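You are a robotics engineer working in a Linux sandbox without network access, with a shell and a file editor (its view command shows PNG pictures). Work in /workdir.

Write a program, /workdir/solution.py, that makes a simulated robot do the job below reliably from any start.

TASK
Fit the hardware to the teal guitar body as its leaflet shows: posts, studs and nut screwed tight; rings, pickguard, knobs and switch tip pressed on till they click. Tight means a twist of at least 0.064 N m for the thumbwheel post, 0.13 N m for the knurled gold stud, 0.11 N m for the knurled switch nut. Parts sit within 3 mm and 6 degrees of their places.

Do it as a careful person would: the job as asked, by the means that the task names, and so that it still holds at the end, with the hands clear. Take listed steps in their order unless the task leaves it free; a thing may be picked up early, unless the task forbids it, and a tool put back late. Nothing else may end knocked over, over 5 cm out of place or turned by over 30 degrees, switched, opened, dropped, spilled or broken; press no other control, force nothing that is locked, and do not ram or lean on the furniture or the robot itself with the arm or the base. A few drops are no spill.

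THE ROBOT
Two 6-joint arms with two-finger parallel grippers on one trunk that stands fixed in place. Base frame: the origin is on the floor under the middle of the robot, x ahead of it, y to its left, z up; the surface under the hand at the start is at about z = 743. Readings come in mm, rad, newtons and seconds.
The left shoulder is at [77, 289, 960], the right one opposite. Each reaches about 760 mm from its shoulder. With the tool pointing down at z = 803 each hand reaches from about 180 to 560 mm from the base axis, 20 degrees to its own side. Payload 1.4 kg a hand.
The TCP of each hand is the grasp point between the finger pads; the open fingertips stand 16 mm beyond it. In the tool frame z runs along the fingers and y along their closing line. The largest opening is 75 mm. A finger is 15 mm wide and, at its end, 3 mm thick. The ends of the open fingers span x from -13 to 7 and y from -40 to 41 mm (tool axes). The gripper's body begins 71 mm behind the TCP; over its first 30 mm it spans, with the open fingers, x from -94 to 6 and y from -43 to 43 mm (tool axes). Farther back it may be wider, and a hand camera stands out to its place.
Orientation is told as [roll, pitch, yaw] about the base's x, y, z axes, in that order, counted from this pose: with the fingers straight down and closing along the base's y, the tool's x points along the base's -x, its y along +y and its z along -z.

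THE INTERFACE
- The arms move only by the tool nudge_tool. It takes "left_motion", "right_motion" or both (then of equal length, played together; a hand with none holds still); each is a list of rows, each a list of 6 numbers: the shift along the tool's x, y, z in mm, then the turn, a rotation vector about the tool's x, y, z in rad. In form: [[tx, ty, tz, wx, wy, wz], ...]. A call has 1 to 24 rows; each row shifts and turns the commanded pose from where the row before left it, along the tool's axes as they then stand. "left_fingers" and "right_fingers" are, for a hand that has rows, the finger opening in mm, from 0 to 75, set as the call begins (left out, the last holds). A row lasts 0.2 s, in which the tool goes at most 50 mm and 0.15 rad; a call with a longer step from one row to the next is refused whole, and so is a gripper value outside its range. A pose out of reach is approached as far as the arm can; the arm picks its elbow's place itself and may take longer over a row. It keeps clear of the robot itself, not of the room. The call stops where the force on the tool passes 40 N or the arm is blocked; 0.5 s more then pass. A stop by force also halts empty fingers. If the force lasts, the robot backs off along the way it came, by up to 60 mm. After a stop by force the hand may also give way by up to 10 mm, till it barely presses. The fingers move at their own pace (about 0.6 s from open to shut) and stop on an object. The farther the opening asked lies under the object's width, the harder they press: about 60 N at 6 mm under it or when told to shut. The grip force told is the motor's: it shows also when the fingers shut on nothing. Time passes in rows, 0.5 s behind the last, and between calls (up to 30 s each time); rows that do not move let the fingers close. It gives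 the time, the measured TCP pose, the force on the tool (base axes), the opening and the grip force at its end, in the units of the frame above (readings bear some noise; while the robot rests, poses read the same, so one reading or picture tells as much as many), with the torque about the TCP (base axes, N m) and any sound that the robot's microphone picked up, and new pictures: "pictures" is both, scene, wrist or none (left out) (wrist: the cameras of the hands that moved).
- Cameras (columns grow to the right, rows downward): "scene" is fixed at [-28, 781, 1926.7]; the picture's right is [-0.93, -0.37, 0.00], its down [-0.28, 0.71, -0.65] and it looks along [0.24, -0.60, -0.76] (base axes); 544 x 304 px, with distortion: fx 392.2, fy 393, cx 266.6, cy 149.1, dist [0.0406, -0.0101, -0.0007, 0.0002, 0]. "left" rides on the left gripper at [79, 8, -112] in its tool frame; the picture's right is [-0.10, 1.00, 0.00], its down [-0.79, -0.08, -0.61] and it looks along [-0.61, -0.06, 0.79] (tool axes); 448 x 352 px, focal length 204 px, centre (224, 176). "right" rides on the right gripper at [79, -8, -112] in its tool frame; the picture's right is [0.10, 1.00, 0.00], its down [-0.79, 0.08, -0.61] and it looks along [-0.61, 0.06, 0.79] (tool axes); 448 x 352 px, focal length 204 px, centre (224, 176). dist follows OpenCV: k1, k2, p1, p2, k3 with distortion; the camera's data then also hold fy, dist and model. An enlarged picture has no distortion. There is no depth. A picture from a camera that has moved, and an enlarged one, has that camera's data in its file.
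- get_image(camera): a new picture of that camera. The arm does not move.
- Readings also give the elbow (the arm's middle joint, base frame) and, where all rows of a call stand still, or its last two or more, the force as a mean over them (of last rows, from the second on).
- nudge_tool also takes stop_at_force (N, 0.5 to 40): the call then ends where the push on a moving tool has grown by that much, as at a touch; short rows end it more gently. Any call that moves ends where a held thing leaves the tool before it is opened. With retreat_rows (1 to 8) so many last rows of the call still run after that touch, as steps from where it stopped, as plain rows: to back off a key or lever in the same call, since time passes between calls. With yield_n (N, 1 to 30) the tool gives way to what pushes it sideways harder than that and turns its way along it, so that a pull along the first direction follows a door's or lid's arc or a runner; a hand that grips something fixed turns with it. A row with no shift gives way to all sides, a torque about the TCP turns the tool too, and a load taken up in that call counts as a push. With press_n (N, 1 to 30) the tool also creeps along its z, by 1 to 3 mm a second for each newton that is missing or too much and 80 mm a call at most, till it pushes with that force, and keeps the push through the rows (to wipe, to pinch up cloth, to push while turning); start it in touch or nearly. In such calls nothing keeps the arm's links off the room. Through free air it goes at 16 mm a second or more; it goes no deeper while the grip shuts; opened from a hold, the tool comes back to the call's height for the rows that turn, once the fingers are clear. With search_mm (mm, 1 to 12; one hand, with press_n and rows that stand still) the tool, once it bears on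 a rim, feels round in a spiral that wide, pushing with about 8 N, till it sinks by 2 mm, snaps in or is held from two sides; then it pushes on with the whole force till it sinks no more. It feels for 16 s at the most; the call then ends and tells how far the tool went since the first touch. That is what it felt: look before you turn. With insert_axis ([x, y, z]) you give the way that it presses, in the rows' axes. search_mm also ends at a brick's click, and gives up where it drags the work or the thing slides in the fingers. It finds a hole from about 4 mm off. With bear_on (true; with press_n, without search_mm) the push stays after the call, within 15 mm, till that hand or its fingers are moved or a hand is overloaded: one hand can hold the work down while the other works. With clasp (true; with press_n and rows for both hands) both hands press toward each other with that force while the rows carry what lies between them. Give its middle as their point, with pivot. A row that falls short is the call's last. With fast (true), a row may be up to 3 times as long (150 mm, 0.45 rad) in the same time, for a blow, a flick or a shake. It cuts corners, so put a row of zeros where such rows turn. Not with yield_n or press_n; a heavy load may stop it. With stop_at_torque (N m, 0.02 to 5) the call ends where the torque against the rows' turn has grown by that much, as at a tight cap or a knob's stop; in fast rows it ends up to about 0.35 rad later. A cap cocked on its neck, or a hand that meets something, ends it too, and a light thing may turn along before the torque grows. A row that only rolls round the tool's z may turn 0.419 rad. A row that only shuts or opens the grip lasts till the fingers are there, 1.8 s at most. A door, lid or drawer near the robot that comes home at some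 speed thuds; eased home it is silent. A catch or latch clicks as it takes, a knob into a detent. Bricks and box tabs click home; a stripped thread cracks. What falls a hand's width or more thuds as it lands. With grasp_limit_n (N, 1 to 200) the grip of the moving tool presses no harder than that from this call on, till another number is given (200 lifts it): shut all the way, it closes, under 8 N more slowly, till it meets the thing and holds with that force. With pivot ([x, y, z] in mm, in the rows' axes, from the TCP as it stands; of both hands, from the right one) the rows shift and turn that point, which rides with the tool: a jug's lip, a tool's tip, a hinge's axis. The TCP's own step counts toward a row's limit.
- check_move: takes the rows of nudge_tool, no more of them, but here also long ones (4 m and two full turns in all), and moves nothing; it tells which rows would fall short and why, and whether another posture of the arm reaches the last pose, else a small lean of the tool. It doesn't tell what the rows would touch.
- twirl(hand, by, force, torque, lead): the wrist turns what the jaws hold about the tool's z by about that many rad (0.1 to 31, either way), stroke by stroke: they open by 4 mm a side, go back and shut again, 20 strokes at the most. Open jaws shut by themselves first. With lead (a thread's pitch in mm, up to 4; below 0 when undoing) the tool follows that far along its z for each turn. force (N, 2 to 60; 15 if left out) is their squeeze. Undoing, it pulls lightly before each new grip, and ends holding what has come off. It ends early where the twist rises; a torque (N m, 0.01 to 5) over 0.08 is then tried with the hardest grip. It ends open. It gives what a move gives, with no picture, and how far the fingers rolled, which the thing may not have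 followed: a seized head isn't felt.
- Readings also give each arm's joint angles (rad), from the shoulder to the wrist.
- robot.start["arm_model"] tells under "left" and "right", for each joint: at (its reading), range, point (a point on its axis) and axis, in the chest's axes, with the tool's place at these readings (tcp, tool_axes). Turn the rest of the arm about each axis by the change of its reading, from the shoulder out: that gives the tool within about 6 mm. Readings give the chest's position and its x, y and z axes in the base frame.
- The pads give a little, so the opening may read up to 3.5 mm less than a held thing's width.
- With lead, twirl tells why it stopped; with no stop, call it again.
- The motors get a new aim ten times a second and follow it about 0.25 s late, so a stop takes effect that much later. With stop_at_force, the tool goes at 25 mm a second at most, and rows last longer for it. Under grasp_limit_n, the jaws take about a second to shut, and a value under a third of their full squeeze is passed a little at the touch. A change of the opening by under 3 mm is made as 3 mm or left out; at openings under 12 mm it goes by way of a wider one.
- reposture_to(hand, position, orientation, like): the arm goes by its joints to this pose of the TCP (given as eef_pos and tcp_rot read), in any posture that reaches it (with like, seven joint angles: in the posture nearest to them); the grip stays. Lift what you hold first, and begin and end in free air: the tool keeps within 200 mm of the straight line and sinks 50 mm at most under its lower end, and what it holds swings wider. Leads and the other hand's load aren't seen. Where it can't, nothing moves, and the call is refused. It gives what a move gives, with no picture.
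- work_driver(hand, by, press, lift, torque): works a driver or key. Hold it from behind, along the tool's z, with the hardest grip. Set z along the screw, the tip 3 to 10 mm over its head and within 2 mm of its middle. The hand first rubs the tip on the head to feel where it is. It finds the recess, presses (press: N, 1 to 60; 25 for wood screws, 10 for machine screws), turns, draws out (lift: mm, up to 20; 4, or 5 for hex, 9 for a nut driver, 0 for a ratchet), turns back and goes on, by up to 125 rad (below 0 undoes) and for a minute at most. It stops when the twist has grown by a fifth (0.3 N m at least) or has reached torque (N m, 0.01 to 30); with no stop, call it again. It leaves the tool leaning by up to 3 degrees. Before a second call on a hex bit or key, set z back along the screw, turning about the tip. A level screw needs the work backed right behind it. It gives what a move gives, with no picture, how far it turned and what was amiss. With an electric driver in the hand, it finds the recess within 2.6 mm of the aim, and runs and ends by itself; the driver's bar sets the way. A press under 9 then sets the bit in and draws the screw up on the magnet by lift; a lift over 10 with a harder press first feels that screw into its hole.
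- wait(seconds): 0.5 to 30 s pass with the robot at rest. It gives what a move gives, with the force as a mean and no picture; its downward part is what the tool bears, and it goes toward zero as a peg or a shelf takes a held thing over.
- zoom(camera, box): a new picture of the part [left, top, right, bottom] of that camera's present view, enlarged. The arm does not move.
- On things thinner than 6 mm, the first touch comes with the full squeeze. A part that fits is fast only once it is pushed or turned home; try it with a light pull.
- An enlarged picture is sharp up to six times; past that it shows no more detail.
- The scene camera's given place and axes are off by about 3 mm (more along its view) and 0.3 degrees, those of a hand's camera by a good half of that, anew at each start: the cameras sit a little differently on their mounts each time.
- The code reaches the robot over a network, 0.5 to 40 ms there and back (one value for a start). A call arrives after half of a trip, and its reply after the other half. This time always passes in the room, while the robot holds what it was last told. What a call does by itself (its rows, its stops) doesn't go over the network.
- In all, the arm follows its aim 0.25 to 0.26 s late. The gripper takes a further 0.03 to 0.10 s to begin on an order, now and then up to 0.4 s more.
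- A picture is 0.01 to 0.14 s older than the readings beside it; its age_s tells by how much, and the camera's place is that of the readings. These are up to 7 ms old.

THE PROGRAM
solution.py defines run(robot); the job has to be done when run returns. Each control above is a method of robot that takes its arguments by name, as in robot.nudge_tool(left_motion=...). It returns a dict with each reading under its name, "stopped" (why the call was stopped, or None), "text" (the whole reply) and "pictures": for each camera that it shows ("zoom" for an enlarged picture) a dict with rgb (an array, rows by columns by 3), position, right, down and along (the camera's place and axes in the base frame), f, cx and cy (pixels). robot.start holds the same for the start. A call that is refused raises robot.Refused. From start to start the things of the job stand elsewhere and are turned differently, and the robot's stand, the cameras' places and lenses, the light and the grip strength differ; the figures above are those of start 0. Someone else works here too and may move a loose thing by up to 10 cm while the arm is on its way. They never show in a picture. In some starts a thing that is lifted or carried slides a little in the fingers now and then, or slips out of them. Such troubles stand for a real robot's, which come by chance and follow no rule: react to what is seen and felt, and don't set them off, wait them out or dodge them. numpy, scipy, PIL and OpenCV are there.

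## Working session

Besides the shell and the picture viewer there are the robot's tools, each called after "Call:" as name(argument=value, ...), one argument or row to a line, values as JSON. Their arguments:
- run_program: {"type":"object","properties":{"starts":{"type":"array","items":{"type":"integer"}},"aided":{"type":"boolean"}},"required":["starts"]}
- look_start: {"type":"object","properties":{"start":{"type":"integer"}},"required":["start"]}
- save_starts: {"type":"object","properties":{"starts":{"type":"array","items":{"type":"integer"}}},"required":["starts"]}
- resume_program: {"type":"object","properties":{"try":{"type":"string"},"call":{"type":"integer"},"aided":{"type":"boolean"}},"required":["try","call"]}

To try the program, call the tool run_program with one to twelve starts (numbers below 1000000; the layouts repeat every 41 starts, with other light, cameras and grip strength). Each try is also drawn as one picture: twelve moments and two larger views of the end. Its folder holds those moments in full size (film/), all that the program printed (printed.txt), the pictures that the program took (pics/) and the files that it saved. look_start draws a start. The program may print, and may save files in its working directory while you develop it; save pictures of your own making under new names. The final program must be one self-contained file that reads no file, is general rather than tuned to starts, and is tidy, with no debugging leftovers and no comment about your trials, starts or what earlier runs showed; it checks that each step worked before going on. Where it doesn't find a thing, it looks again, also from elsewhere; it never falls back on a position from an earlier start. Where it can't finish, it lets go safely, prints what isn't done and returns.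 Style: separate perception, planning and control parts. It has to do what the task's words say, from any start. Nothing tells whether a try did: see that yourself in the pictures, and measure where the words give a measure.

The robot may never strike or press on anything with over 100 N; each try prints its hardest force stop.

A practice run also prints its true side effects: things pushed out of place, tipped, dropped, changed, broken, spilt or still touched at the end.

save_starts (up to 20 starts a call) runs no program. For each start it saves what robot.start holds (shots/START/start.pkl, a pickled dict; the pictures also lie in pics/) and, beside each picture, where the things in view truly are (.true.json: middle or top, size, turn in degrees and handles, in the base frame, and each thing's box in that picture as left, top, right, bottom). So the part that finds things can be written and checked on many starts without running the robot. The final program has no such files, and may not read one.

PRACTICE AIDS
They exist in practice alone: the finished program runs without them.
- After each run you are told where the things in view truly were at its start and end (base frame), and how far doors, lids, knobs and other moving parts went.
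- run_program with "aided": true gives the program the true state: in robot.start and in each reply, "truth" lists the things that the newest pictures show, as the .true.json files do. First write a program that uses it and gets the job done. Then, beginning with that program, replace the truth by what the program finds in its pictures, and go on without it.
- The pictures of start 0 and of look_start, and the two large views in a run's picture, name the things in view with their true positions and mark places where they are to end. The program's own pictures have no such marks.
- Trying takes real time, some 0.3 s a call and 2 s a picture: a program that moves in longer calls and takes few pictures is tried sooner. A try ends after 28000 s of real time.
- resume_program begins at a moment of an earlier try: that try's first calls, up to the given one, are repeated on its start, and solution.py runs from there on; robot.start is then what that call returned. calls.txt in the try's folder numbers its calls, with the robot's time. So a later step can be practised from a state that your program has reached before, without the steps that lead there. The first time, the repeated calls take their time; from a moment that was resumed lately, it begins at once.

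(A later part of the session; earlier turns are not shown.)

```bash
cd /workdir; cp -r src src_bak_ctx7; cat src/30_fitting.py src/35_colours.py src/37_parts.py
```

```text
# =====================================================================================================
# PERCEPTION 1: fitting known shapes to the edges in pictures
# =====================================================================================================

CONTRAST = np.array([[0.25, 0.3, 0.15], [1.1, -1.1, 0.0], [0.4, 0.4, -0.8]], np.float32)


def tones_of(rgb):
    """Logarithmic brightness and hue, in which an edge is as strong in shade as in light."""
    return np.log(rgb + 40) @ CONTRAST.T


def sample(image, pixels):
    """Bilinear look-up at picture coordinates, in which a pixel's middle lies at a half."""
    grid = (np.asarray(pixels, np.float32) - 0.5).reshape(len(pixels), -1, 2)
    values = cv2.remap(image, grid, None, cv2.INTER_LINEAR, borderMode=cv2.BORDER_REPLICATE)
    return values.reshape(pixels.shape[:-1] + image.shape[2:])


class Picture:
    """A picture with its camera; the camera's x is the picture's right, its y down and its z the view."""

    def __init__(self, rgb, f, centre, camera, hand=()):
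        self.rgb, self.f, self.centre, self.camera, self.hand = rgb, f, np.asarray(centre, float), camera, list(hand)
        self.size = np.array(rgb.shape[1::-1])
        self.eye = origin(camera)

    @cached_property
    def smooth(self):
        return cv2.GaussianBlur(self.rgb.astype(np.float32), (0, 0), 0.7)

    @cached_property
    def tones(self):
        return tones_of(self.smooth)

    @cached_property
    def pyramid(self):
        return [cv2.resize(self.rgb, None, fx=0.5 ** k, fy=0.5 ** k, interpolation=cv2.INTER_AREA) for k in range(4)]

    @cached_property
    def clear(self):
        return self.clear_of(self.hand)

    def without(self, solids, reduction=1):
        """Where the solids are not."""
        mask = np.ones(self.size[::-1] // reduction, np.float32)
        for solid in solids:
            if self.depth(solid.middle) > 0:
                corners = np.int32(np.clip(self.project(solid.corners) / reduction, -3e3, 3e3))
                cv2.fillConvexPoly(mask, cv2.convexHull(corners), 0)
        return mask

    def clear_of(self, solids):
        """Where the solids are surely not, at a quarter of the size."""
        return cv2.erode(self.without(solids, 4), None, iterations=1 + int(self.f / 200))

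    def depth(self, points):
        return (points - self.eye) @ self.camera[:3, 2]

    def project(self, points):
        local = (points - self.eye) @ self.camera[:3, :3]
        return self.centre + self.f * local[..., :2] / np.maximum(local[..., 2:], 1e-3)

    def rays(self, pixels):
        flat = (np.asarray(pixels, float) - self.centre) / self.f
        return flat @ self.camera[:3, :2].T + self.camera[:3, 2]

    def on_level(self, pixels, z):
        rays = self.rays(pixels)
        return self.eye + rays * (z - self.eye[2]) / np.minimum(rays[..., 2:], -1e-3)

    def shows(self, points, margin=3):
        pixels = self.project(points)
        return ((pixels > margin) & (pixels < self.size - margin)).all(-1)

    def restaged(self, camera, middle, half, per_px):
        """What a camera in the same place, turned another way, shows of so many mm round a point."""
        size = 2 * np.int32(np.ones(2) * half / per_px)
        local = apply(inverse(camera), middle)
        view = Picture(np.zeros((*size[::-1], 0)), local[2] / per_px, size / 2 - local[:2] / per_px, camera, self.hand)
        points = self.eye + view.rays(np.dstack(np.meshgrid(*[np.arange(n) + 0.5 for n in size])))
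        pixels = np.clip(self.project(points), -1e4, 1e4)
        level = int(np.clip(np.log2(self.f / max(self.depth(middle), 50) * per_px) + 0.3, 0, 3))
        view.rgb = sample(self.pyramid[level], pixels / 2 ** level)
        view.filled = self.shows(points, 0) & (sample(self.clear, pixels / 4) > 0.5)
        return view

    def from_above(self, middle, half, per_px):
        return self.restaged(shift(self.eye) @ np.diag([1.0, -1, -1, 1]), middle, half, per_px)

    def toward(self, middle, half, per_px):
        camera = turn_about(self.eye, swing(self.camera[:3, 2], middle - self.eye)) @ self.camera
        return self.restaged(camera, middle, half, per_px)

    def across(self, points, tangents):
        """Where edge points lie in the picture, and the directions across the edges there."""
        pixels = self.project(points)
        return pixels, unit(self.project(points + 0.1 * tangents) - pixels) @ [[0, -1], [1, 0]]


def pieced_together(whole, tiles):
    """One picture from enlarged parts of a view, each brought to the exposure of the whole."""
    zoom = tiles[0].f / whole.f
    low = max((tile.size[1] - tile.centre[1]) / zoom for tile in tiles) + whole.centre[1]
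    size = int(whole.size[0] * zoom) // 8 * 8, int(low * zoom) // 8 * 8
    canvas = cv2.resize(whole.rgb, None, fx=zoom, fy=zoom)[:size[1], :size[0]].copy()
    for tile in tiles:
        scale = zoom * whole.f / tile.f
        place = np.c_[scale * np.eye(2), zoom * whole.centre - scale * tile.centre + (scale - 1) / 2]
        under = cv2.warpAffine(canvas, place, tuple(tile.size.tolist()), flags=cv2.WARP_INVERSE_MAP)
        gain = np.median((under[::6, ::6] + 1.0) / (tile.rgb[::6, ::6] + 1.0), axis=(0, 1))
        cv2.warpAffine(np.uint8(np.clip(tile.rgb * gain, 0, 255)), place, size, canvas, borderMode=cv2.BORDER_TRANSPARENT)
    return Picture(canvas, zoom * whole.f, zoom * whole.centre, whole.camera, whole.hand)


class Sighting:
    """A fitted pose, the share of its outline that the pictures confirm, and how much of it was in view (mm)."""

    def __init__(self, pose, support=0.0, seen=0.0, spread=None):
        self.pose, self.support, self.seen = pose, support, seen
        self.spread = np.full(6, np.inf) if spread is None else spread


def edge_candidates(picture, pixels, normals, reach):
    """Offsets and strengths of the strongest steps in tone along each normal."""
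    steps = np.arange(-reach - 2, reach + 3, dtype=float)
    line = pixels[:, None] + steps[None, :, None] * normals[:, None]
    along = (normals @ [[0, 1], [-1, 0]])[:, None]
    left, middle, right = (sample(picture.smooth, line + k * along) for k in (-1.5, 0, 1.5))
    profile = (left + middle + right) / 3
    tones = tones_of(profile)
    slope = np.linalg.norm((profile[:, 2:] - profile[:, :-2]) @ CONTRAST.T * [2.5, 1, 1], axis=2)
    contrast = np.linalg.norm(tones[:, 3:-1] - tones[:, 1:-3], axis=2)
    askew = np.linalg.norm(tones_of(right) - tones_of(left), axis=2)[:, 2:-2] / 1.5
    before, here, after = slope[:, :-2], slope[:, 1:-1], slope[:, 2:]
    strength = np.where((here >= before) & (here > after), np.maximum(contrast - askew, 0), 0)
    offset = steps[2:-2] + np.clip(0.5 * (before - after) / np.minimum(before - 2 * here + after, -1e-6), -0.5, 0.5)
    best = np.argsort(-strength, axis=1)[:, :4]
    return np.take_along_axis(offset, best, 1), np.take_along_axis(strength, best, 1)


class Matches:
    """The visible edge points of a shape, each with the picture edges found near it."""

    def __init__(self, shape, pose, pictures, screens, reach):
        parts = []
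        for picture in pictures:
            points, tangents, sizes = shape.outline_from(pose, picture.eye, [*screens, *picture.hand], picture.shows)
            if len(points):
                pixels, normals = picture.across(points, tangents)
                scale = picture.f / picture.depth(points)
                axes = picture.camera[:3, :3]
                slopes = (normals @ axes[:, :2].T - np.outer(((pixels - picture.centre) * normals).sum(1) / picture.f,
                                                             axes[:, 2])) * scale[:, None]
                span = np.linalg.norm(picture.project(points + sizes[:, None] * tangents) - pixels, axis=1)
                parts.append((points, slopes, np.minimum(span, 6), sizes, *edge_candidates(picture, pixels, normals, reach)))
        self.count = sum(len(p[0]) for p in parts)
        if self.count:
            self.points, self.slopes, self.span, self.sizes, self.offsets, strengths = map(np.concatenate, zip(*parts))
            self.trust = strengths ** 3 / (strengths ** 3 + 0.035 ** 3)
            self.appeal = self.trust * np.minimum(strengths, 0.3) ** 0.5

    def choose(self, moved, width):
        """For edge points moved so far across (px): the offsets of their likeliest edges, and how well those fit."""
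        near = 1 / (1 + ((self.offsets - moved[:, None]) / width) ** 2) ** 2
        pick = np.arange(self.count), np.argmax(self.appeal * np.sqrt(near), axis=1)
        return self.offsets[pick], (self.trust * near)[pick]


def fit(shape, pose, pictures, screens=(), loose=(5.0, 0.1), reaches=(8, 4, 3), anchor=None, pivot=None):
    """Refine a pose on the pictures' edges.

    loose tells how far the pose may be off the anchor (itself, unless given): mm and rad, as one figure
    each or per base axis, or else a 6 x 6 information matrix. Turns are about the pivot.
    """
    anchor = pose if anchor is None else anchor
    pivot = shape.middle if pivot is None else pivot
    prior = loose if len(loose) == 6 else np.diag(np.r_[np.ones(3) * loose[0], np.ones(3) * loose[1]] ** -2)
    for reach in reaches:
        matches = Matches(shape, pose, pictures, screens, reach)
        if matches.count < 8:
            return Sighting(pose)
        centre = apply(pose, pivot)
        jacobian = np.c_[matches.slopes, np.cross(matches.points - centre, matches.slopes)]
        astray = np.r_[centre - apply(anchor, pivot), rotvec(pose @ inverse(anchor))]
        step = np.zeros(6)
        for width in np.geomspace(reach, max(1.2, reach / 4), 5):
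            offsets, weights = matches.choose(jacobian @ step, width)
            weighted = jacobian.T * weights * matches.span / 3
            information = weighted @ jacobian + prior
            step = np.linalg.solve(information, weighted @ offsets - prior @ astray)
        pose = shift(step[:3]) @ turn_about(centre, step[3:]) @ pose
    support = np.average(matches.choose(jacobian @ step, 2.2)[1], weights=matches.span)
    return Sighting(pose, float(support), float(matches.sizes.sum()), np.sqrt(np.diag(np.linalg.inv(information))))


class EdgeField:
    """How much edge of each direction a picture has near each place, at a reduced scale."""

    def __init__(self, picture, scale):
        self.picture, self.scale = picture, min(scale, 1.0)
        tones = cv2.resize(picture.tones, None, fx=self.scale, fy=self.scale, interpolation=cv2.INTER_AREA)
        gx, gy = (cv2.Scharr(tones, cv2.CV_32F, *d, scale=1 / 16) for d in ((1, 0), (0, 1)))
        xx, xy, yy = (gx * gx).sum(2), (gx * gy).sum(2), (gy * gy).sum(2)
        power = xx + yy
        self.cos = (xx - yy) / (power + 0.07 ** 2)
        self.sin = 2 * xy / (power + 0.07 ** 2)

    def slide(self, shape, pose, screens, reach, colours=None):
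        """Slide a shape across the view, by up to reach (mm), to where it matches best: (score, pose)."""
        picture, screens = self.picture, [*screens, *self.picture.hand]
        points, tangents, sizes = shape.outline_from(pose, picture.eye, screens, lambda p: picture.shows(p, -60))
        if len(points) < 8:
            return -1.0, pose
        pick = np.searchsorted(np.cumsum(sizes), np.linspace(0, sizes.sum(), 152)[1:-1])
        pixels, normals = picture.across(points[pick], tangents[pick])
        per_mm = self.scale * picture.f / np.median(picture.depth(points))
        span = int(reach * per_mm) + 1
        score = (self.gather(self.cos, pixels, normals[:, 0] ** 2 - normals[:, 1] ** 2, span)
                 + self.gather(self.sin, pixels, 2 * normals[:, 0] * normals[:, 1], span)) / len(pick)
        if colours is not None:
            spots, kinds = shape.patches_from(pose, picture.eye, screens)
            for kind in set(kinds):
                chosen = spots[kinds == kind]
                score += 0.4 * self.gather(colours[..., kind], picture.project(chosen), np.ones(len(chosen)), span) / len(spots)
        offsets = (np.arange(-span, span + 1) / span) ** 2
        score -= 0.03 * (offsets[:, None] + offsets[None])
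        row, column = np.unravel_index(np.argmax(score), score.shape)
        return float(score[row, column]), shift(picture.camera[:3, :2] @ [column - span, row - span] / per_mm) @ pose

    def gather(self, image, pixels, weights, span):
        pad = 2 * span + 1
        padded = np.pad(image, pad)
        corner = np.clip(np.floor(pixels * self.scale).astype(int) + pad - span, 0, np.array(padded.shape[::-1]) - pad)
        windows = np.lib.stride_tricks.sliding_window_view(padded, (pad, pad))
        return np.tensordot(weights.astype(np.float32), windows[corner[:, 1], corner[:, 0]], 1)
# =====================================================================================================
# PERCEPTION 2: colours, and finding the body
# =====================================================================================================

def chroma(rgb):
    """Logarithms of red over green and of blue over green."""
    logs = np.log(np.asarray(rgb, np.float32) + 8)
    return logs[..., ::2] - logs[..., 1:2]


def match_body(pose, picture, reach):
    """Fit the body in one picture from a guess that may be off by reach (mm) and some degrees."""
    field = EdgeField(picture, 60 / picture.f)
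    guesses = [field.slide(BODY, shift(Z * rise) @ pose @ turn(Z * yaw), (), reach)
               for yaw in (-0.05, 0, 0.05) for rise in (-12, 0, 12)]
    reaches = [max(3, round(r * picture.f / 400)) for r in (36, 24, 16, 8, 4, 3)]
    best = sorted(guesses, key=lambda guess: -guess[0])[:2]
    return max((fit(BODY, guess, [picture], (), (30, 0.1), reaches) for _, guess in best), key=lambda s: s.support)


def find_body(picture):
    """Look for the body anywhere before the robot, turned any way."""
    view = picture.from_above(np.array([400, 0, BODY_LEVEL]), (600, 760), 5)
    hue = chroma(view.rgb)
    teal = np.where((hue[..., 0] < -0.4) & (hue[..., 1] > -0.08), 1, -0.5).astype(np.float32) * view.filled
    guesses = []
    for yaw in np.arange(0, 2 * np.pi, 0.07):
        rim = apply(turn(Z * yaw), np.c_[BODY_RIM, np.zeros(len(BODY_RIM))])[:, :2] * [1, -1]
        stencil = cv2.fillPoly(np.zeros((100, 100), np.float32), [np.int32(rim / 5 + 50)], 1)
        _, score, _, corner = cv2.minMaxLoc(cv2.matchTemplate(teal, stencil, cv2.TM_CCORR))
        guesses.append((score, yaw, view.on_level(np.add(corner, 50), BODY_LEVEL)))
    _, yaw, place = max(guesses, key=lambda guess: guess[0])
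    return match_body(shift(place) @ turn(Z * yaw), picture, 30)


def fit_arms(views):
    """Find the errors in the joints' readings, and the body's pose, from views of the body.

    views holds, for each arm, pairs of read angles and the camera's pose in the body's frame.
    """
    arms = [arm for arm in views if views[arm]]
    angles, camera = views[arms[0]][0]
    rough = upright(forward(arms[0].base, angles) @ arms[0].mount @ inverse(camera))
    rough[2, 3] = BODY_LEVEL
    expected = np.r_[100, 100, 1.5, 1, ([0.035] * 6 + [0.008] * 6 + [0.004]) * len(arms)]

    def unpack(x):
        x = x * expected
        return shift(x[:3]) @ rough @ turn(Z * x[3]), dict(zip(arms, x[4:].reshape(-1, 13)))

    def misfit(x):
        body, errors = unpack(x)
        rows = [x]
        for arm, error in errors.items():
            read, cameras = (np.array(column) for column in zip(*views[arm]))
            cameras[:, :3, 3] *= 1 + error[12]
            felt = forward(arm.base, read + error[:6] + error[6:12] * (read - USUAL_ANGLES))
            seen = body @ cameras @ inverse(arm.mount)
            turned = Rotation.from_matrix(seen[:, :3, :3] @ felt[:, :3, :3].transpose(0, 2, 1)).as_rotvec()
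            rows += [(seen - felt)[:, :3, 3].ravel(), 200 * turned.ravel()]
        return np.concatenate(rows)

    return unpack(least_squares(misfit, np.zeros(len(expected)), loss="soft_l1", f_scale=3, x_scale="jac").x)


def fit_mount(picture, mount, opening):
    """The camera's true place on its hand, from where it sees the fingers."""
    own = Picture(picture.rgb, picture.f, picture.centre, mount)
    sighting = fit(fingers_shape(opening), np.eye(4), [own], (), (2, 1e-4), (16, 10, 6, 4, 3), pivot=Z * 10)
    say('mount', sighting.support, origin(sighting.pose))  #D
    return inverse(sighting.pose) @ mount if sighting.support > 0.5 else mount
# =====================================================================================================
# PERCEPTION 3: finding the parts
# =====================================================================================================

# For each colour, its range in redness, blueness and brightness (logarithms, against the table's green).
COLOUR_RANGES = np.array([
    [(-0.08, 0.08), (-0.14, 0.09), (-1.5, 0.6)], [(0.20, 0.37), (-0.17, 0.07), (-0.3, 2)],
    [(0.33, 0.53), (-2.0, -0.42), (-1.3, 2)], [(0.54, 2.0), (-2.0, -0.35), (-1.3, 2)],
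    [(0.15, 0.34), (0.04, 0.30), (-4, -0.45)], [(0.15, 0.33), (0.05, 0.30), (-0.1, 2)],
    [(-3, -0.12), (0.10, 2), (-2, 2)]], np.float32)
COLOUR_BLUR = np.array([0.05, 0.08, 0.25], np.float32)


class Palette:
    """Tells colours apart in one picture, whose cast and exposure it takes from the green table."""

    def __init__(self, picture):
        shades = self.shades(picture.pyramid[2].reshape(-1, 3))
        green = (np.abs(shades[:, :2] + [0.2, 0.24]) < [0.11, 0.15]).all(1)
        usual = np.array([-0.18, -0.23, np.log(125)], np.float32)
        self.green = np.median(shades[green], axis=0) if green.mean() > 0.06 else usual

    @staticmethod
    def shades(rgb):
        return np.concatenate([chroma(rgb), np.log(np.float32(rgb[..., 1:2]) + 8)], -1)

    def __call__(self, rgb):
        """How well each pixel goes with each colour, from 0 to 1."""
        shades = (self.shades(rgb) - self.green)[..., None, :]
        beyond = (shades - np.clip(shades, COLOUR_RANGES[..., 0], COLOUR_RANGES[..., 1])) / COLOUR_BLUR
        likeness = np.exp(-(beyond ** 2).sum(-1))
        likeness[..., CREAM] = np.maximum(likeness[..., CREAM], 0.8 * (rgb[..., :2].min(-1) > 235))
        return likeness


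class Find:
    """A part as seen in a picture; form tells how well its edges agree, merit how well both edges and colours do."""

    def __init__(self, kind, sighting, picture, palette, screens=()):
        self.kind, self.pose, self.support = kind, sighting.pose, sighting.support
        self.middle = apply(self.pose, kind.shape.middle)
        spots, colours = kind.shape.patches_from(self.pose, picture.eye, [*screens, *picture.hand])
        shown = picture.shows(spots)
        share = sighting.seen / max(kind.shape.outline_from(self.pose, picture.eye)[2].sum(), 1)
        self.hue = 0.6
        if shown.sum() > 2:
            likeness = palette(sample(picture.smooth, picture.project(spots[shown])))
            self.hue = likeness[np.arange(len(likeness)), colours[shown]].mean()
        self.form = self.support * min(0.5 + share / 1.6, 1)
        self.merit = self.form * (0.55 + 0.45 * min(self.hue / 0.8, 1))
        self.evidence = (self.support - 0.5) * sighting.seen


def resting(kind, place, yaw=0.0, tipped=0.0):
    """The pose of a part that rests on a level surface, its middle over a place on it."""
    pose = turn(Z * yaw) @ turn(Y * tipped)
    return shift(place - np.r_[apply(pose, kind.shape.middle)[:2], apply(pose, kind.shape.corners)[:, 2].min()]) @ pose


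def locate(kind, guesses, picture, palette, reach, loose, screens=(), tries=1):
    """The best fit of a part from guesses that may be off by reach (mm) across the view."""
    shape = kind.shape
    middle = apply(guesses[0], shape.middle)
    if picture.depth(middle) < 40:
        return Find(kind, Sighting(guesses[0]), picture, palette)
    grain = 0.35 + shape.radius / 55
    coarse, fine = (picture.toward(middle, shape.radius + reach + 4, per_px) for per_px in (grain, grain / 2))
    field, colours = EdgeField(coarse, 1), palette(coarse.rgb)
    slid = sorted((field.slide(shape, guess, screens, reach, colours) for guess in guesses), key=lambda s: -s[0])
    finds = []
    for _, guess in slid[:tries]:
        sighting = fit(shape, guess, [fine], screens, loose, (6, 3, 2))
        if picture.f / picture.depth(middle) > 2.5 / grain:
            sharp = fit(shape, sighting.pose, [picture], screens, loose, (4, 3), anchor=guess)
            sighting.pose = sharp.pose
        finds.append(Find(kind, sighting, picture, palette, screens))
    return max(finds, key=lambda find: find.merit)


def variations(kind, pose, yaws=(), leans=()):
    """A pose, and others turned about the vertical or leaning all ways."""
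    middle = apply(pose, kind.shape.middle)
    turns = [Z * yaw * sign for yaw in yaws for sign in (-1, 1) if kind.folds or lean(pose) > 0.2]
    turns += [np.r_[way, 0] for angle in leans for way in circle(angle, sides=8)]
    return [pose] + [turn_about(middle, vector) @ pose for vector in turns]


def best_attitude(find, picture, level, screens):
    """A find or, if that explains clearly more of the picture, another way for the part to rest on the level there."""
    kind, palette, rivals = find.kind, Palette(picture), []
    along = np.arctan2(-find.pose[0, 1], find.pose[1, 1])
    for tipped in [0, *kind.lying]:
        rise = apply(resting(kind, 0 * Z, 0, tipped), kind.shape.middle)[2]
        place = picture.on_level(picture.project(find.middle), level + rise) - Z * rise
        yaws = along + np.linspace(0, 2 * np.pi, 2 if kind.folds else 20 if 0 < tipped < 3 else 1, endpoint=False)
        guesses = [resting(kind, place, yaw, tipped) for yaw in yaws]
        rivals.append(locate(kind, guesses, picture, palette, 10, (4, 0.1), screens, 2))
    rival = max(rivals, key=lambda each: each.evidence)
    say('  attitude', lean(find.pose), find.support, find.evidence, [(round(lean(r.pose), 1), round(r.support, 2), round(r.evidence)) for r in rivals])  #D
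    return rival if rival.evidence > 1.15 * max(find.evidence, 0) + 3 else find


def stencil(kind, pose, per_px):
    """A part's shadow from above as a filter that answers 1 to its colour within and none around."""
    size = 2 * int((kind.shape.radius + 8) / per_px) + 1
    mask = np.zeros((size, size), np.uint8)
    for solid in kind.shape.solids:
        corners = apply(pose, solid.corners)[:, :2] * [1, -1] / per_px + size // 2
        cv2.fillConvexPoly(mask, cv2.convexHull(np.int32(corners.round())), 1)
    rim = cv2.dilate(mask, None, iterations=3) - cv2.dilate(mask, None)
    return np.float32(mask / mask.sum() - 0.7 * rim / rim.sum())


def likely_places(kind, view, paint, allowed, level, tipped):
    """Poses at which the view from above has a patch of paint with a part's outline."""
    per_px = (view.eye[2] - level) / view.f
    steps = 1 if not (kind.folds or tipped) else 12 if not kind.folds else 32
    yaws = (np.arange(steps) * 2 * np.pi / steps)[:steps // (kind.folds or 1)]
    scores = np.array([cv2.filter2D(paint, -1, stencil(kind, resting(kind, 0 * Z, yaw, tipped), per_px)) for yaw in yaws])
    best, poses = np.float32(scores.max(0) * allowed), []
    rise = apply(resting(kind, 0 * Z, 0, tipped), kind.shape.middle)[2] * 1.2
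    while len(poses) < 6:
        _, score, _, (column, row) = cv2.minMaxLoc(best)
        if score < 0.27:
            break
        place = view.on_level([column + 0.5, row + 0.5], level + rise) - Z * rise
        poses.append(resting(kind, place, yaws[scores[:, row, column].argmax()], tipped))
        cv2.circle(best, (column, row), int(0.75 * kind.shape.radius / per_px + 3), 0, -1)
    return poses


def search(kinds, picture, level, wanted, screens=(), toppled=False):
    """All that looks like one of these parts on a level; wanted tells for places on it whether to look there."""
    palette = Palette(picture)
    corners = np.clip(picture.on_level([(0, 0), (1, 0), (0, 1), (1, 1)] * picture.size, level), [100, -900, 0], [950, 900, 2e3])
    view = picture.from_above((corners.min(0) + corners.max(0)) / 2, np.ptp(corners, axis=0)[:2] / 2 + 10, 2.0)
    colours = palette(view.rgb)
    allowed = view.filled & wanted(view.on_level(np.dstack(np.meshgrid(*map(np.arange, view.size))), level))
    strange = (1 - colours[..., [GREEN, TEAL]].max(-1)) * view.without(screens)
    finds = []
    for kind in kinds:
        paint = np.float32(np.maximum(colours[..., kind.colours].max(-1), 0.8 * toppled * strange) * view.filled)
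        for tipped in [0, *kind.lying] if toppled else [0]:
            for pose in likely_places(kind, view, paint, allowed, level, tipped):
                guesses = variations(kind, pose, (0.06, 0.12, 0.2) if kind.folds else (0.25, 0.5, np.pi / 2, np.pi),
                                     (0.3, 0.6) if toppled and not tipped else ())
                if kind is PICKGUARD:
                    guesses += [shift(unit(picture.eye - origin(pose)) * 15) @ guess for guess in guesses]
                finds.append(locate(kind, guesses, picture, palette, 5 + kind.shape.radius / 6,
                                    ((6, 6, 2), 0.2 if toppled else (0.015, 0.015, 0.2)), screens, 1 + toppled))
    return [find for find in finds if find.merit > 0.45]
```

```bash
cd /workdir; cat src/40_bench.py src/45_closeup.py src/70_survey.py
```

```text
# =====================================================================================================
# PERCEPTION 4: what lies where on the bench, and how high things stand there
# =====================================================================================================

CELL, GRID_CORNER, GRID_SIZE = 2.0, np.array([-60.0, -860.0]), np.array([500, 880])
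GRID = GRID_CORNER + CELL * np.dstack(np.meshgrid(*map(np.arange, GRID_SIZE), indexing="ij"))
RACK_HEIGHT, CLUTTER_HEIGHT, TALL = 13.5, 28.0, 600.0
RACK_GAP, RACK_BASE = oblong(50, 90), 6.0     # between the two ribs on which the pickguard lies
STAND_SLOPE = 2.0     # the leaflets' stands, behind the body and to its left, lean back
MAT = oblong(470, 340, x=-38)
TRUNK_FRONT, TRUNK_TOP = 105.0, 930.0


def cells(points):
    index = np.clip(np.rint((points[..., :2] - GRID_CORNER) / CELL), 0, GRID_SIZE - 1).astype(np.int32)
    return index[..., 0], index[..., 1]


def disc(radius):
    return cv2.getStructuringElement(cv2.MORPH_ELLIPSE, (2 * round(radius / CELL) + 1,) * 2)


def laid_on(pose, outline):
    return apply(pose, np.c_[outline, np.zeros(len(outline))])


def footprint(outline):
    return cv2.fillPoly(np.zeros(GRID_SIZE, np.uint8), [np.stack(cells(outline)[::-1], 1)], 1) > 0


def grown(mask, radius):
    return cv2.distanceTransform(np.uint8(~mask), cv2.DIST_L2, 5) * CELL <= radius


def shrunk(mask, radius):
    return ~grown(~mask, radius)


class Relief:
    """Heights on the grid."""

    def __init__(self, heights, solids=()):
        heights = np.float32(heights).copy()
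        for solid in solids:
            corners = np.stack(cells(solid.corners)[::-1], 1)
            low, high = corners.min(0), corners.max(0) + 1
            window = heights[low[1]:high[1], low[0]:high[0]]
            top = cv2.fillConvexPoly(np.zeros_like(window), cv2.convexHull(corners - low), solid.corners[:, 2].max())
            np.maximum(window, top, out=window)
        self.maps = {0: heights}

    def widened(self, margin):
        if margin not in self.maps:
            self.maps[margin] = cv2.dilate(self.maps[0], disc(margin))
        return self.maps[margin]

    def clearance(self, points, margin):
        """How high a set of points is over everything within a margin of them."""
        return (points[..., 2] - self.widened(margin)[cells(points)]).min(-1)


class Part:
    """One piece of hardware. It has no pose while it is not known where it is, and a seat once it is fitted."""

    def __init__(self, kind, pose=None):
        self.kind, self.pose, self.seat = kind, pose, None
        self.fast = False    # clicked on or in its thread: not to be pulled at
        self.misses = []     # the grasps that have failed on it as it lies

    @property
    def middle(self):
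        return apply(self.pose, self.kind.shape.middle)

    @property
    def solids(self):
        return [] if self.pose is None else self.kind.shape.placed(self.pose)


def overlap(a, b):
    """Whether two parts or finds cannot both be where they seem to be."""
    small, large = sorted((a, b), key=lambda thing: thing.kind.shape.radius)
    if large.kind is RING and small.kind.shape.radius < 25:
        return False
    outline = cv2.convexHull(np.float32(apply(large.pose, large.kind.shape.corners)[:, :2]))[:, 0]
    return inside(outline, small.middle) > -2


def assign(parts, finds, least):
    """Give parts the poses of the finds that suit them best, taken all together."""
    places = []
    for find in sorted(finds, key=lambda f: -f.merit - 0.003 * f.kind.shape.radius):
        place = next((place for place in places if overlap(place[0], find)), None)
        if place is None:
            places.append([find])
        elif find.kind.shape.radius > 0.6 * place[0].kind.shape.radius:
            place.append(find)
    options = [[[find for find in place if find.kind is part.kind] for place in places] for part in parts]
    scores = np.array([[sum(w * find.merit for w, find in zip((1, 0.1), fitting)) for fitting in row] for row in options])
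    for row, column in zip(*linear_sum_assignment(np.maximum(scores.reshape(len(parts), -1), least), maximize=True)):
        if scores[row, column] > least:
            parts[row].pose = options[row][column][0].pose
            say('  assigned', parts[row].kind.name, scores[row, column], parts[row].middle, lean(parts[row].pose))  #D


class Bench:
    """All that is known of the workplace."""

    def __init__(self, body):
        self.body, self.table = body, body[2, 3] - BODY_HEIGHT
        self.parts = [Part(kind) for kind, _ in STEPS]
        self.doubts = []    # kinds, and places where they were thought to be and then not seen
        self.green, self.covered = np.zeros((2, *GRID_SIZE), bool)
        self.ground = np.full(GRID_SIZE, self.table + CLUTTER_HEIGHT)
        self.remodel()

    @property
    def missing(self):
        return [part for part in self.parts if part.pose is None]

    def solids(self, without=None):
        return [solid for part in self.parts if part is not without for solid in part.solids]

    def around(self, part, place, radius=70):
        """The solids near a place, other than a part's own."""
        solids = self.solids(part) + BODY.placed(self.body) + [BODY_SLAB.moved(self.body)]
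        return [solid for solid in solids if length(solid.middle - place) < radius + solid.radius]

    def beside(self, part):
        """The solids near a part that rise above its foot."""
        foot = apply(part.pose, part.kind.shape.corners)[:, 2].min()
        return [s for s in self.around(part, part.middle, part.kind.shape.radius + 12) if s.corners[:, 2].max() > foot + 2.5]

    def body_top(self):
        return footprint(laid_on(self.body, body_rim()))

    def level_at(self, place):
        """The height of the body's top or, beside it, of the table."""
        x, y, _ = apply(inverse(self.body), place)
        return self.body[2, 3] if inside(BODY_RIM, (x, y)) > 0 else self.table

    def move_body(self, pose):
        self.body = pose
        for part in self.parts:
            if part.seat is not None:
                part.pose = pose @ part.seat

    def set_seat(self, part, seat):
        part.seat = seat
        self.move_body(self.body)
        self.remodel()

    def remodel(self):
        """A fitted part that is fast is a landmark on the body; one with some play only hides what is behind it."""
        self.guitar = Shape().add(BODY, np.eye(4))
        for part in self.parts:
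            if part.seat is not None and part.fast:
                self.guitar.add(part.kind.shape, part.seat)
            elif part.seat is not None:
                self.guitar.solids += part.kind.shape.placed(part.seat)

    def take_stock(self, pictures, least=0.5, on_body=False):
        """Look for the missing parts: first standing as they should, then lying any way."""
        top = self.body_top()
        areas = [(self.table, ~top & (GRID[..., 0] > 150) & (GRID[..., 0] < 830))] + [(self.body[2, 3], top)] * on_body
        finds = []
        for toppled, enough in ((False, 0.72), (True, least)):
            kinds = list(dict.fromkeys(part.kind for part in self.missing))
            if not kinds:
                return
            for picture, (level, area) in product(pictures, areas):
                for find in search(kinds, picture, level, lambda points, area=area: area[cells(points)], self.solids(), toppled):
                    find.merit -= 0.08 * sum(kind is find.kind and length(place - find.middle) < 15 for kind, place in self.doubts)
                    finds.append(find)
            assign(self.missing, [find for find in finds if self.is_news(find)], enough)

    def is_news(self, find):
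        """Whether a find is more than another view of a part that is known."""
        for part in self.parts:
            if part.pose is not None and (overlap(find, part) or (part.seat is not None and length(find.middle - part.middle) < 20)):
                on_top = find.middle[2] > part.middle[2] + 4 and find.kind.shape.radius < part.kind.shape.radius / 2
                if not (on_top and find.merit > 0.65):
                    return False
        return True

    def chart(self, pictures):
        """Work out the heights of everything but the guitar and its parts, from where the table is not bare."""
        points = np.dstack([GRID, np.full(GRID_SIZE, self.table)])
        for picture in pictures:
            pixels = np.clip(picture.project(points), -1e4, 1e4) / 4
            seen = picture.shows(points) & (sample(picture.clear, pixels) > 0.5)
            green = sample(np.float32(Palette(picture)(picture.pyramid[2])[..., GREEN]), pixels) > 0.3
            self.green |= seen & green
            self.covered |= seen & ~green & (sample(picture.clear_of(self.solids()), pixels) > 0.5)
        mat = footprint(laid_on(self.body, MAT))
        bare = grown(shrunk(self.green, 4), 4) | mat
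        tall = grown(shrunk(~bare, 48), 64) & ~bare
        near, far = cells(np.array([[150, 0], [340, 0]]))[0]
        table_begins = near + (~tall[near:far]).argmax(0)
        before_table = (np.arange(GRID_SIZE[0])[:, None] < table_begins) & (~tall[near:far]).any(0)
        things = grown(shrunk(self.covered & ~bare & ~tall, 3), 3)
        _, labels, boxes, _ = cv2.connectedComponentsWithStats(np.uint8(grown(things, 10)))
        heights = np.where(boxes[:, 2:4].max(1) * CELL > 160, RACK_HEIGHT, CLUTTER_HEIGHT)[labels]
        set_back = GRID[..., 0] - np.maximum.accumulate(np.where(tall, -TALL, GRID[..., 0]))
        leaning = np.where(GRID[..., 1] > self.body[1, 3] - 250, np.minimum(CLUTTER_HEIGHT + STAND_SLOPE * set_back, TALL), TALL)
        self.ground = self.table + np.select([before_table, tall, things], [0, leaning, heights], 0)

    def relief(self, without=None):
        heights = self.ground.copy()
        if without is not None and without.kind is PICKGUARD:
            gap = footprint(laid_on(without.pose, RACK_GAP))
            heights[gap] = np.minimum(heights[gap], self.table + RACK_BASE)
        heights[self.body_top()] = self.body[2, 3]
        heights = np.maximum(heights, np.where(GRID[..., 0] < TRUNK_FRONT, TRUNK_TOP, 0))
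        return Relief(heights, BODY.placed(self.body) + self.solids(without))

    def free_spots(self, part):
        """Places, some way apart, on the table or the body's top where a part can be put down with room round it."""
        heights = self.relief(part).widened(0)
        top = self.body_top() & ~footprint(laid_on(self.body, oblong(330, 96, x=5)))
        flat = (self.green & (heights < self.table + 0.5)) | (shrunk(top, 4) & (heights < self.body[2, 3] + 0.5))
        room = cv2.distanceTransform(np.uint8(flat), cv2.DIST_L2, 5) * CELL - part.kind.shape.radius
        room = np.where((GRID[..., 0] < 620) & (np.abs(GRID[..., 1]) < 620), np.minimum(room, 30), 0)
        spots = []
        while room.max() > 6:
            cell = np.unravel_index(room.argmax(), room.shape)
            spots.append(np.r_[GRID[cell], heights[cell]])
            cv2.circle(room, (int(cell[1]), int(cell[0])), int(55 / CELL), 0, -1)
        return spots
# =====================================================================================================
# PERCEPTION 5: close looks with a hand's camera
# =====================================================================================================

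def sight_part(arm, bench, part, reach, least=0.45):
    """Look at a loose part that may be reach (mm) from where it is thought to be; return the picture."""
    kind, far = part.kind, reach > 6
    picture = arm.picture_of(apply(part.pose, kind.shape.corners), reach + 8)
    screens = bench.around(part, part.middle)
    guesses = variations(kind, part.pose, (0.06,) * far)
    find = locate(kind, guesses, picture, Palette(picture), reach, (4, 0.05) if far else (1.5, 0.03), screens)
    if far and not part.fast:
        find = best_attitude(find, picture, bench.level_at(find.middle), screens)
    say('  part', reach, 'sup', find.support, 'hue', find.hue, 'merit', find.merit, 'moved', find.middle - part.middle, 'lean', lean(find.pose), 'foot', find.pose[2, 3] - bench.table)  #D
    keep('part', picture, kind=kind.name, pose=find.pose, guess=part.pose, tool=arm.tool, reach=reach)  #D
    if max(find.merit, 0.78 * find.form) < least:
        raise Lost(f"the {kind.name} is not where it was")
    part.pose = settled(kind, find.pose)
    return picture


def settled(kind, pose):
    """A pose that leans by no more than the pictures can tell, set upright."""
    middle = apply(pose, kind.shape.middle)
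    return turn_about(middle, swing(pose[:3, 2], Z)) @ pose if lean(pose) * kind.shape.radius < 1.0 else pose


def sight_grip(arm, loose=0.5, screens=()):
    """Measure how the held part sits in the fingers, where it may have slid or turned; return the picture."""
    kind, tool = arm.held.kind, arm.tool
    if arm.empty:
        raise Lost(f"the {kind.name} has slipped out of the fingers")
    picture = arm.picture_of(apply(tool @ arm.grip, kind.shape.corners), 7)
    axes = np.kron(np.eye(2), tool[:3, :3])
    prior = axes @ np.diag((loose * np.array([1, 0.6, 1, 0.015, 0.05, 0.015])) ** -2) @ axes.T
    per_mm = picture.f / 145
    reaches = [round(reach * per_mm) for reach in (3, 1.6, 0.9) if reach < 2 * loose] + [4, 3]
    sighting = fit(kind.shape, tool @ arm.grip, [picture], screens, prior, reaches)
    if sighting.support < 0.75:
        turns = [Y * angle for angle in np.arange(-4, 5) * 0.12] + [Z * angle for angle in (-0.36, -0.24, -0.12, 0.12, 0.24, 0.36)]
        guesses = [tool @ turn_about(PAD, vector) @ arm.grip for vector in turns]
        slid = locate(kind, guesses, picture, Palette(picture), 9, prior * (loose / 4) ** 2, screens, 3)
        slid = fit(kind.shape, slid.pose, [picture], screens, prior, reaches)
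        say('  slid?', sighting.support, slid.support)  #D
        if slid.support > sighting.support + 0.08:
            sighting = slid
    say('  grip', 'sup', sighting.support, 'change', six(inverse(arm.grip) @ inverse(tool) @ sighting.pose), 'y', apply(inverse(tool) @ sighting.pose, kind.shape.middle))  #D
    keep('grip', picture, kind=kind.name, pose=sighting.pose, guess=tool @ arm.grip, tool=tool)  #D
    if sighting.support < 0.25:
        raise Trouble(f"it is not clear how the {kind.name} sits in the fingers")
    arm.grip, arm.held.pose = inverse(tool) @ sighting.pose, sighting.pose
    return picture


def sight_body(arm, bench, place, loose, close=(), screens=()):
    """Measure the body's pose round a place on it."""
    picture = arm.picture_of(apply(bench.body, [place]), 75)
    guess = bench.body
    if loose > 2:
        guess = EdgeField(picture, 150 / picture.f).slide(bench.guitar, guess, screens, 3 * loose)[1]
    level = turn_about(apply(guess, place), swing(guess[:3, 2], Z)) @ guess
    sighting = fit(bench.guitar, guess, [picture], screens, (loose, (0.006, 0.006, 0.02)), (9, 5, 3), level, place)
    if close:
        sighting = fit(bench.guitar, sighting.pose, [picture, *close], screens, (loose, (0.006, 0.006, 0.02)), (3,), level, place)
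    say('  body', 'sup', sighting.support, 'moved', apply(sighting.pose, place) - apply(bench.body, place), np.degrees(rotvec(sighting.pose @ inverse(level))), 'sd', sighting.spread[:3])  #D
    keep('body', picture, pose=sighting.pose, guess=guess, tool=arm.tool)  #D
    if sighting.support < 0.35:
        raise Trouble("the body is not where it was")
    bench.move_body(sighting.pose)
# =====================================================================================================
# CONTROL 2: moving about the bench, and looking it over
# =====================================================================================================

class Robot:
    """Both arms and the bench. One arm works at a time, while the other is parked."""

    def __init__(self, robot):
        self.arms = self.left, self.right = [Arm(robot, side) for side in ("left", "right")]
        self.bench = None

    def nearest(self, place):
        return min(self.arms, key=lambda arm: length(place - arm.base))

    def travel(self, arm, goal, opening=None):
        for other in self.arms:
            if other is not arm:
                self.park(other)
        self.move(arm, goal, opening)

    def park(self, arm):
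        beside_body = -310 if self.bench is None else np.clip(self.bench.body[1, 3] - 260, -480, -310)
        pose = hand_pose([270, 450 if arm is self.left else beside_body, 980])
        if length(origin(arm.tool) - origin(pose)) > 30:
            self.move(arm, pose)

    def move(self, arm, goal, opening=None):
        if arm.adrift:
            arm.synchronise()
        relief = Relief(np.full(GRID_SIZE, BODY_LEVEL)) if self.bench is None else self.bench.relief(arm.held)
        load = np.zeros((0, 3)) if arm.held is None else apply(arm.grip, arm.held.kind.shape.corners)
        widest = max(arm.opening, opening or 0)
        arm.follow(route(arm, goal, relief, load, widest, 30 if arm.held is None else 22), opening, rest=2)
        arm.synchronise()


class Surveyor:
    """Finds the body, the errors of the arms and the parts."""

    CALIBRATION_VIEWS = [(0, 0, 290, 0, 0.1), (40, 40, 190, -1.4, 0), (-40, -50, 190, -0.7, 0.4),
                         (-40, 40, 180, 0, -0.2), (30, -30, 250, 0.7, 0.4), (0, 30, 190, 1.4, 0)]

    def __init__(self, robot):
        self.robot = robot
        self.views = {arm: [] for arm in robot.arms}

    def note_view(self, arm, sighting, picture):
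        self.views[arm].append((arm.links, inverse(sighting.pose) @ picture.camera))
        body, errors = fit_arms(self.views)
        for each in errors:
            each.errors = errors[each]
        return body

    def first_sight(self):
        for arm, eye in ((self.robot.right, (250, -170, 1110)), (self.robot.left, (250, 60, 1110)),
                         (self.robot.right, (350, -220, 1130))):
            self.robot.travel(arm, viewpoint(arm, np.array(eye), 0, 0.05))
            picture = arm.picture()
            sighting = find_body(picture)
            if sighting.support > 0.55:
                return self.note_view(arm, sighting, picture)
        raise Trouble("the guitar body is not to be seen")

    def calibrate(self):
        for arm in self.robot.arms:
            arm.mount = fit_mount(arm.picture_of(apply(arm.tool, fingers_shape(75).edges[:, :3]), 6), arm.mount, arm.opening)
        body = self.first_sight()
        for arm, along in ((self.robot.right, -20), (self.robot.left, -130)):
            for x, y, distance, roll, tilt in self.CALIBRATION_VIEWS:
                middle = apply(body, [along + x, y, 0])
                yaw = np.arctan2(*(middle - arm.base)[1::-1]) + roll
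                eye = apply(hand_pose(middle, yaw, tilt), distance * VIEWING_LINE)
                self.robot.travel(arm, viewpoint(arm, eye, yaw, tilt))
                picture = arm.picture((VIEW[0] / 2, 0), 1.3)
                sighting = match_body(body, picture, 40)
                if sighting.support < 0.55:
                    sighting = find_body(picture)
                say(arm.side, 'cal', sighting.support, origin(sighting.pose) - origin(body))  #D
                if sighting.support > 0.55:
                    body = self.note_view(arm, sighting, picture)
            if len(self.views[arm]) < 3:
                raise Trouble(f"the {arm.side} camera does not see the body")
        self.robot.bench = Bench(body)

    def overview(self, relief=None):
        """Pictures of the table on both sides of the body."""
        robot, bench = self.robot, self.robot.bench
        x, y = bench.body[:2, 3]
        pictures = []
        for arm, *eye, yaw, tilt in [(robot.left, x, y + 230, 1.5, 0.1), (robot.left, x - 20, y + 420, 0, 0.25),
                                     (robot.left, x, y + 600, -1.5, 0.1), (robot.left, 200, y + 420, 0, 0),
                                     (robot.right, x, y - 130, -1.5, 0.1), (robot.right, x - 20, y - 300, 0, 0.25),
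                                     (robot.right, 200, y - 300, 0, 0)]:
            robot.travel(arm, viewpoint(arm, np.r_[eye, bench.table + 350], yaw, tilt, relief), 75)
            pictures.append(arm.panorama())
            keep('survey', pictures[-1], G=bench.body, side=arm.side)  #D
        return pictures

    def look_over(self):
        pictures = self.overview()
        self.robot.bench.take_stock(pictures)
        self.robot.bench.chart(pictures)

    def face(self, place, distance, roll=0.0):
        """Bring the nearer camera to where it has a place well in view; return its arm."""
        arm = self.robot.nearest(place)
        self.robot.travel(arm, facing(arm, place, distance, roll, self.robot.bench.relief()), 75)
        return arm

    def look_at_body(self):
        bench = self.robot.bench
        picture = self.face(apply(bench.body, -30 * X), 330).picture()
        sighting = match_body(bench.body, picture, 40)
        if sighting.support < 0.45:
            sighting = find_body(picture)
        say('body again', sighting.support, six(inverse(bench.body) @ sighting.pose))  #D
        if sighting.support > 0.45:
            bench.move_body(upright(sighting.pose))

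    def check_on(self, part):
        """See whether a part is still where it was; if it is not, look for it."""
        if part.pose is not None:
            with suppress(Trouble):
                return sight_part(self.face(part.middle, 230), self.robot.bench, part, 18, least=0.55)
            self.robot.bench.doubts.append((part.kind, part.middle))
        self.look_for(part)

    def look_for(self, part):
        """Find a part again: first round the place where it was, from several sides, then all over the bench."""
        bench, pictures = self.robot.bench, []
        place, part.pose = None if part.pose is None else np.r_[part.middle[:2], bench.table], None
        for distance, roll, least in () if place is None else ((330, 0, 0.7), (400, 1.3, 0.65), (400, -1.3, 0.6)):
            with suppress(Trouble):
                pictures.append(self.face(place, distance, roll).panorama())
                keep('again', pictures[-1], G=bench.body)  #D
                bench.take_stock(pictures, least, on_body=True)
            if part.pose is not None:
                return
        pictures += self.overview(bench.relief())
        for each in bench.parts:
            if each.seat is None and not each.fast:
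                each.pose = None
        bench.take_stock(pictures, on_body=True)
        if part.pose is None:
            raise Trouble(f"a {part.kind.name} is nowhere to be seen")
```

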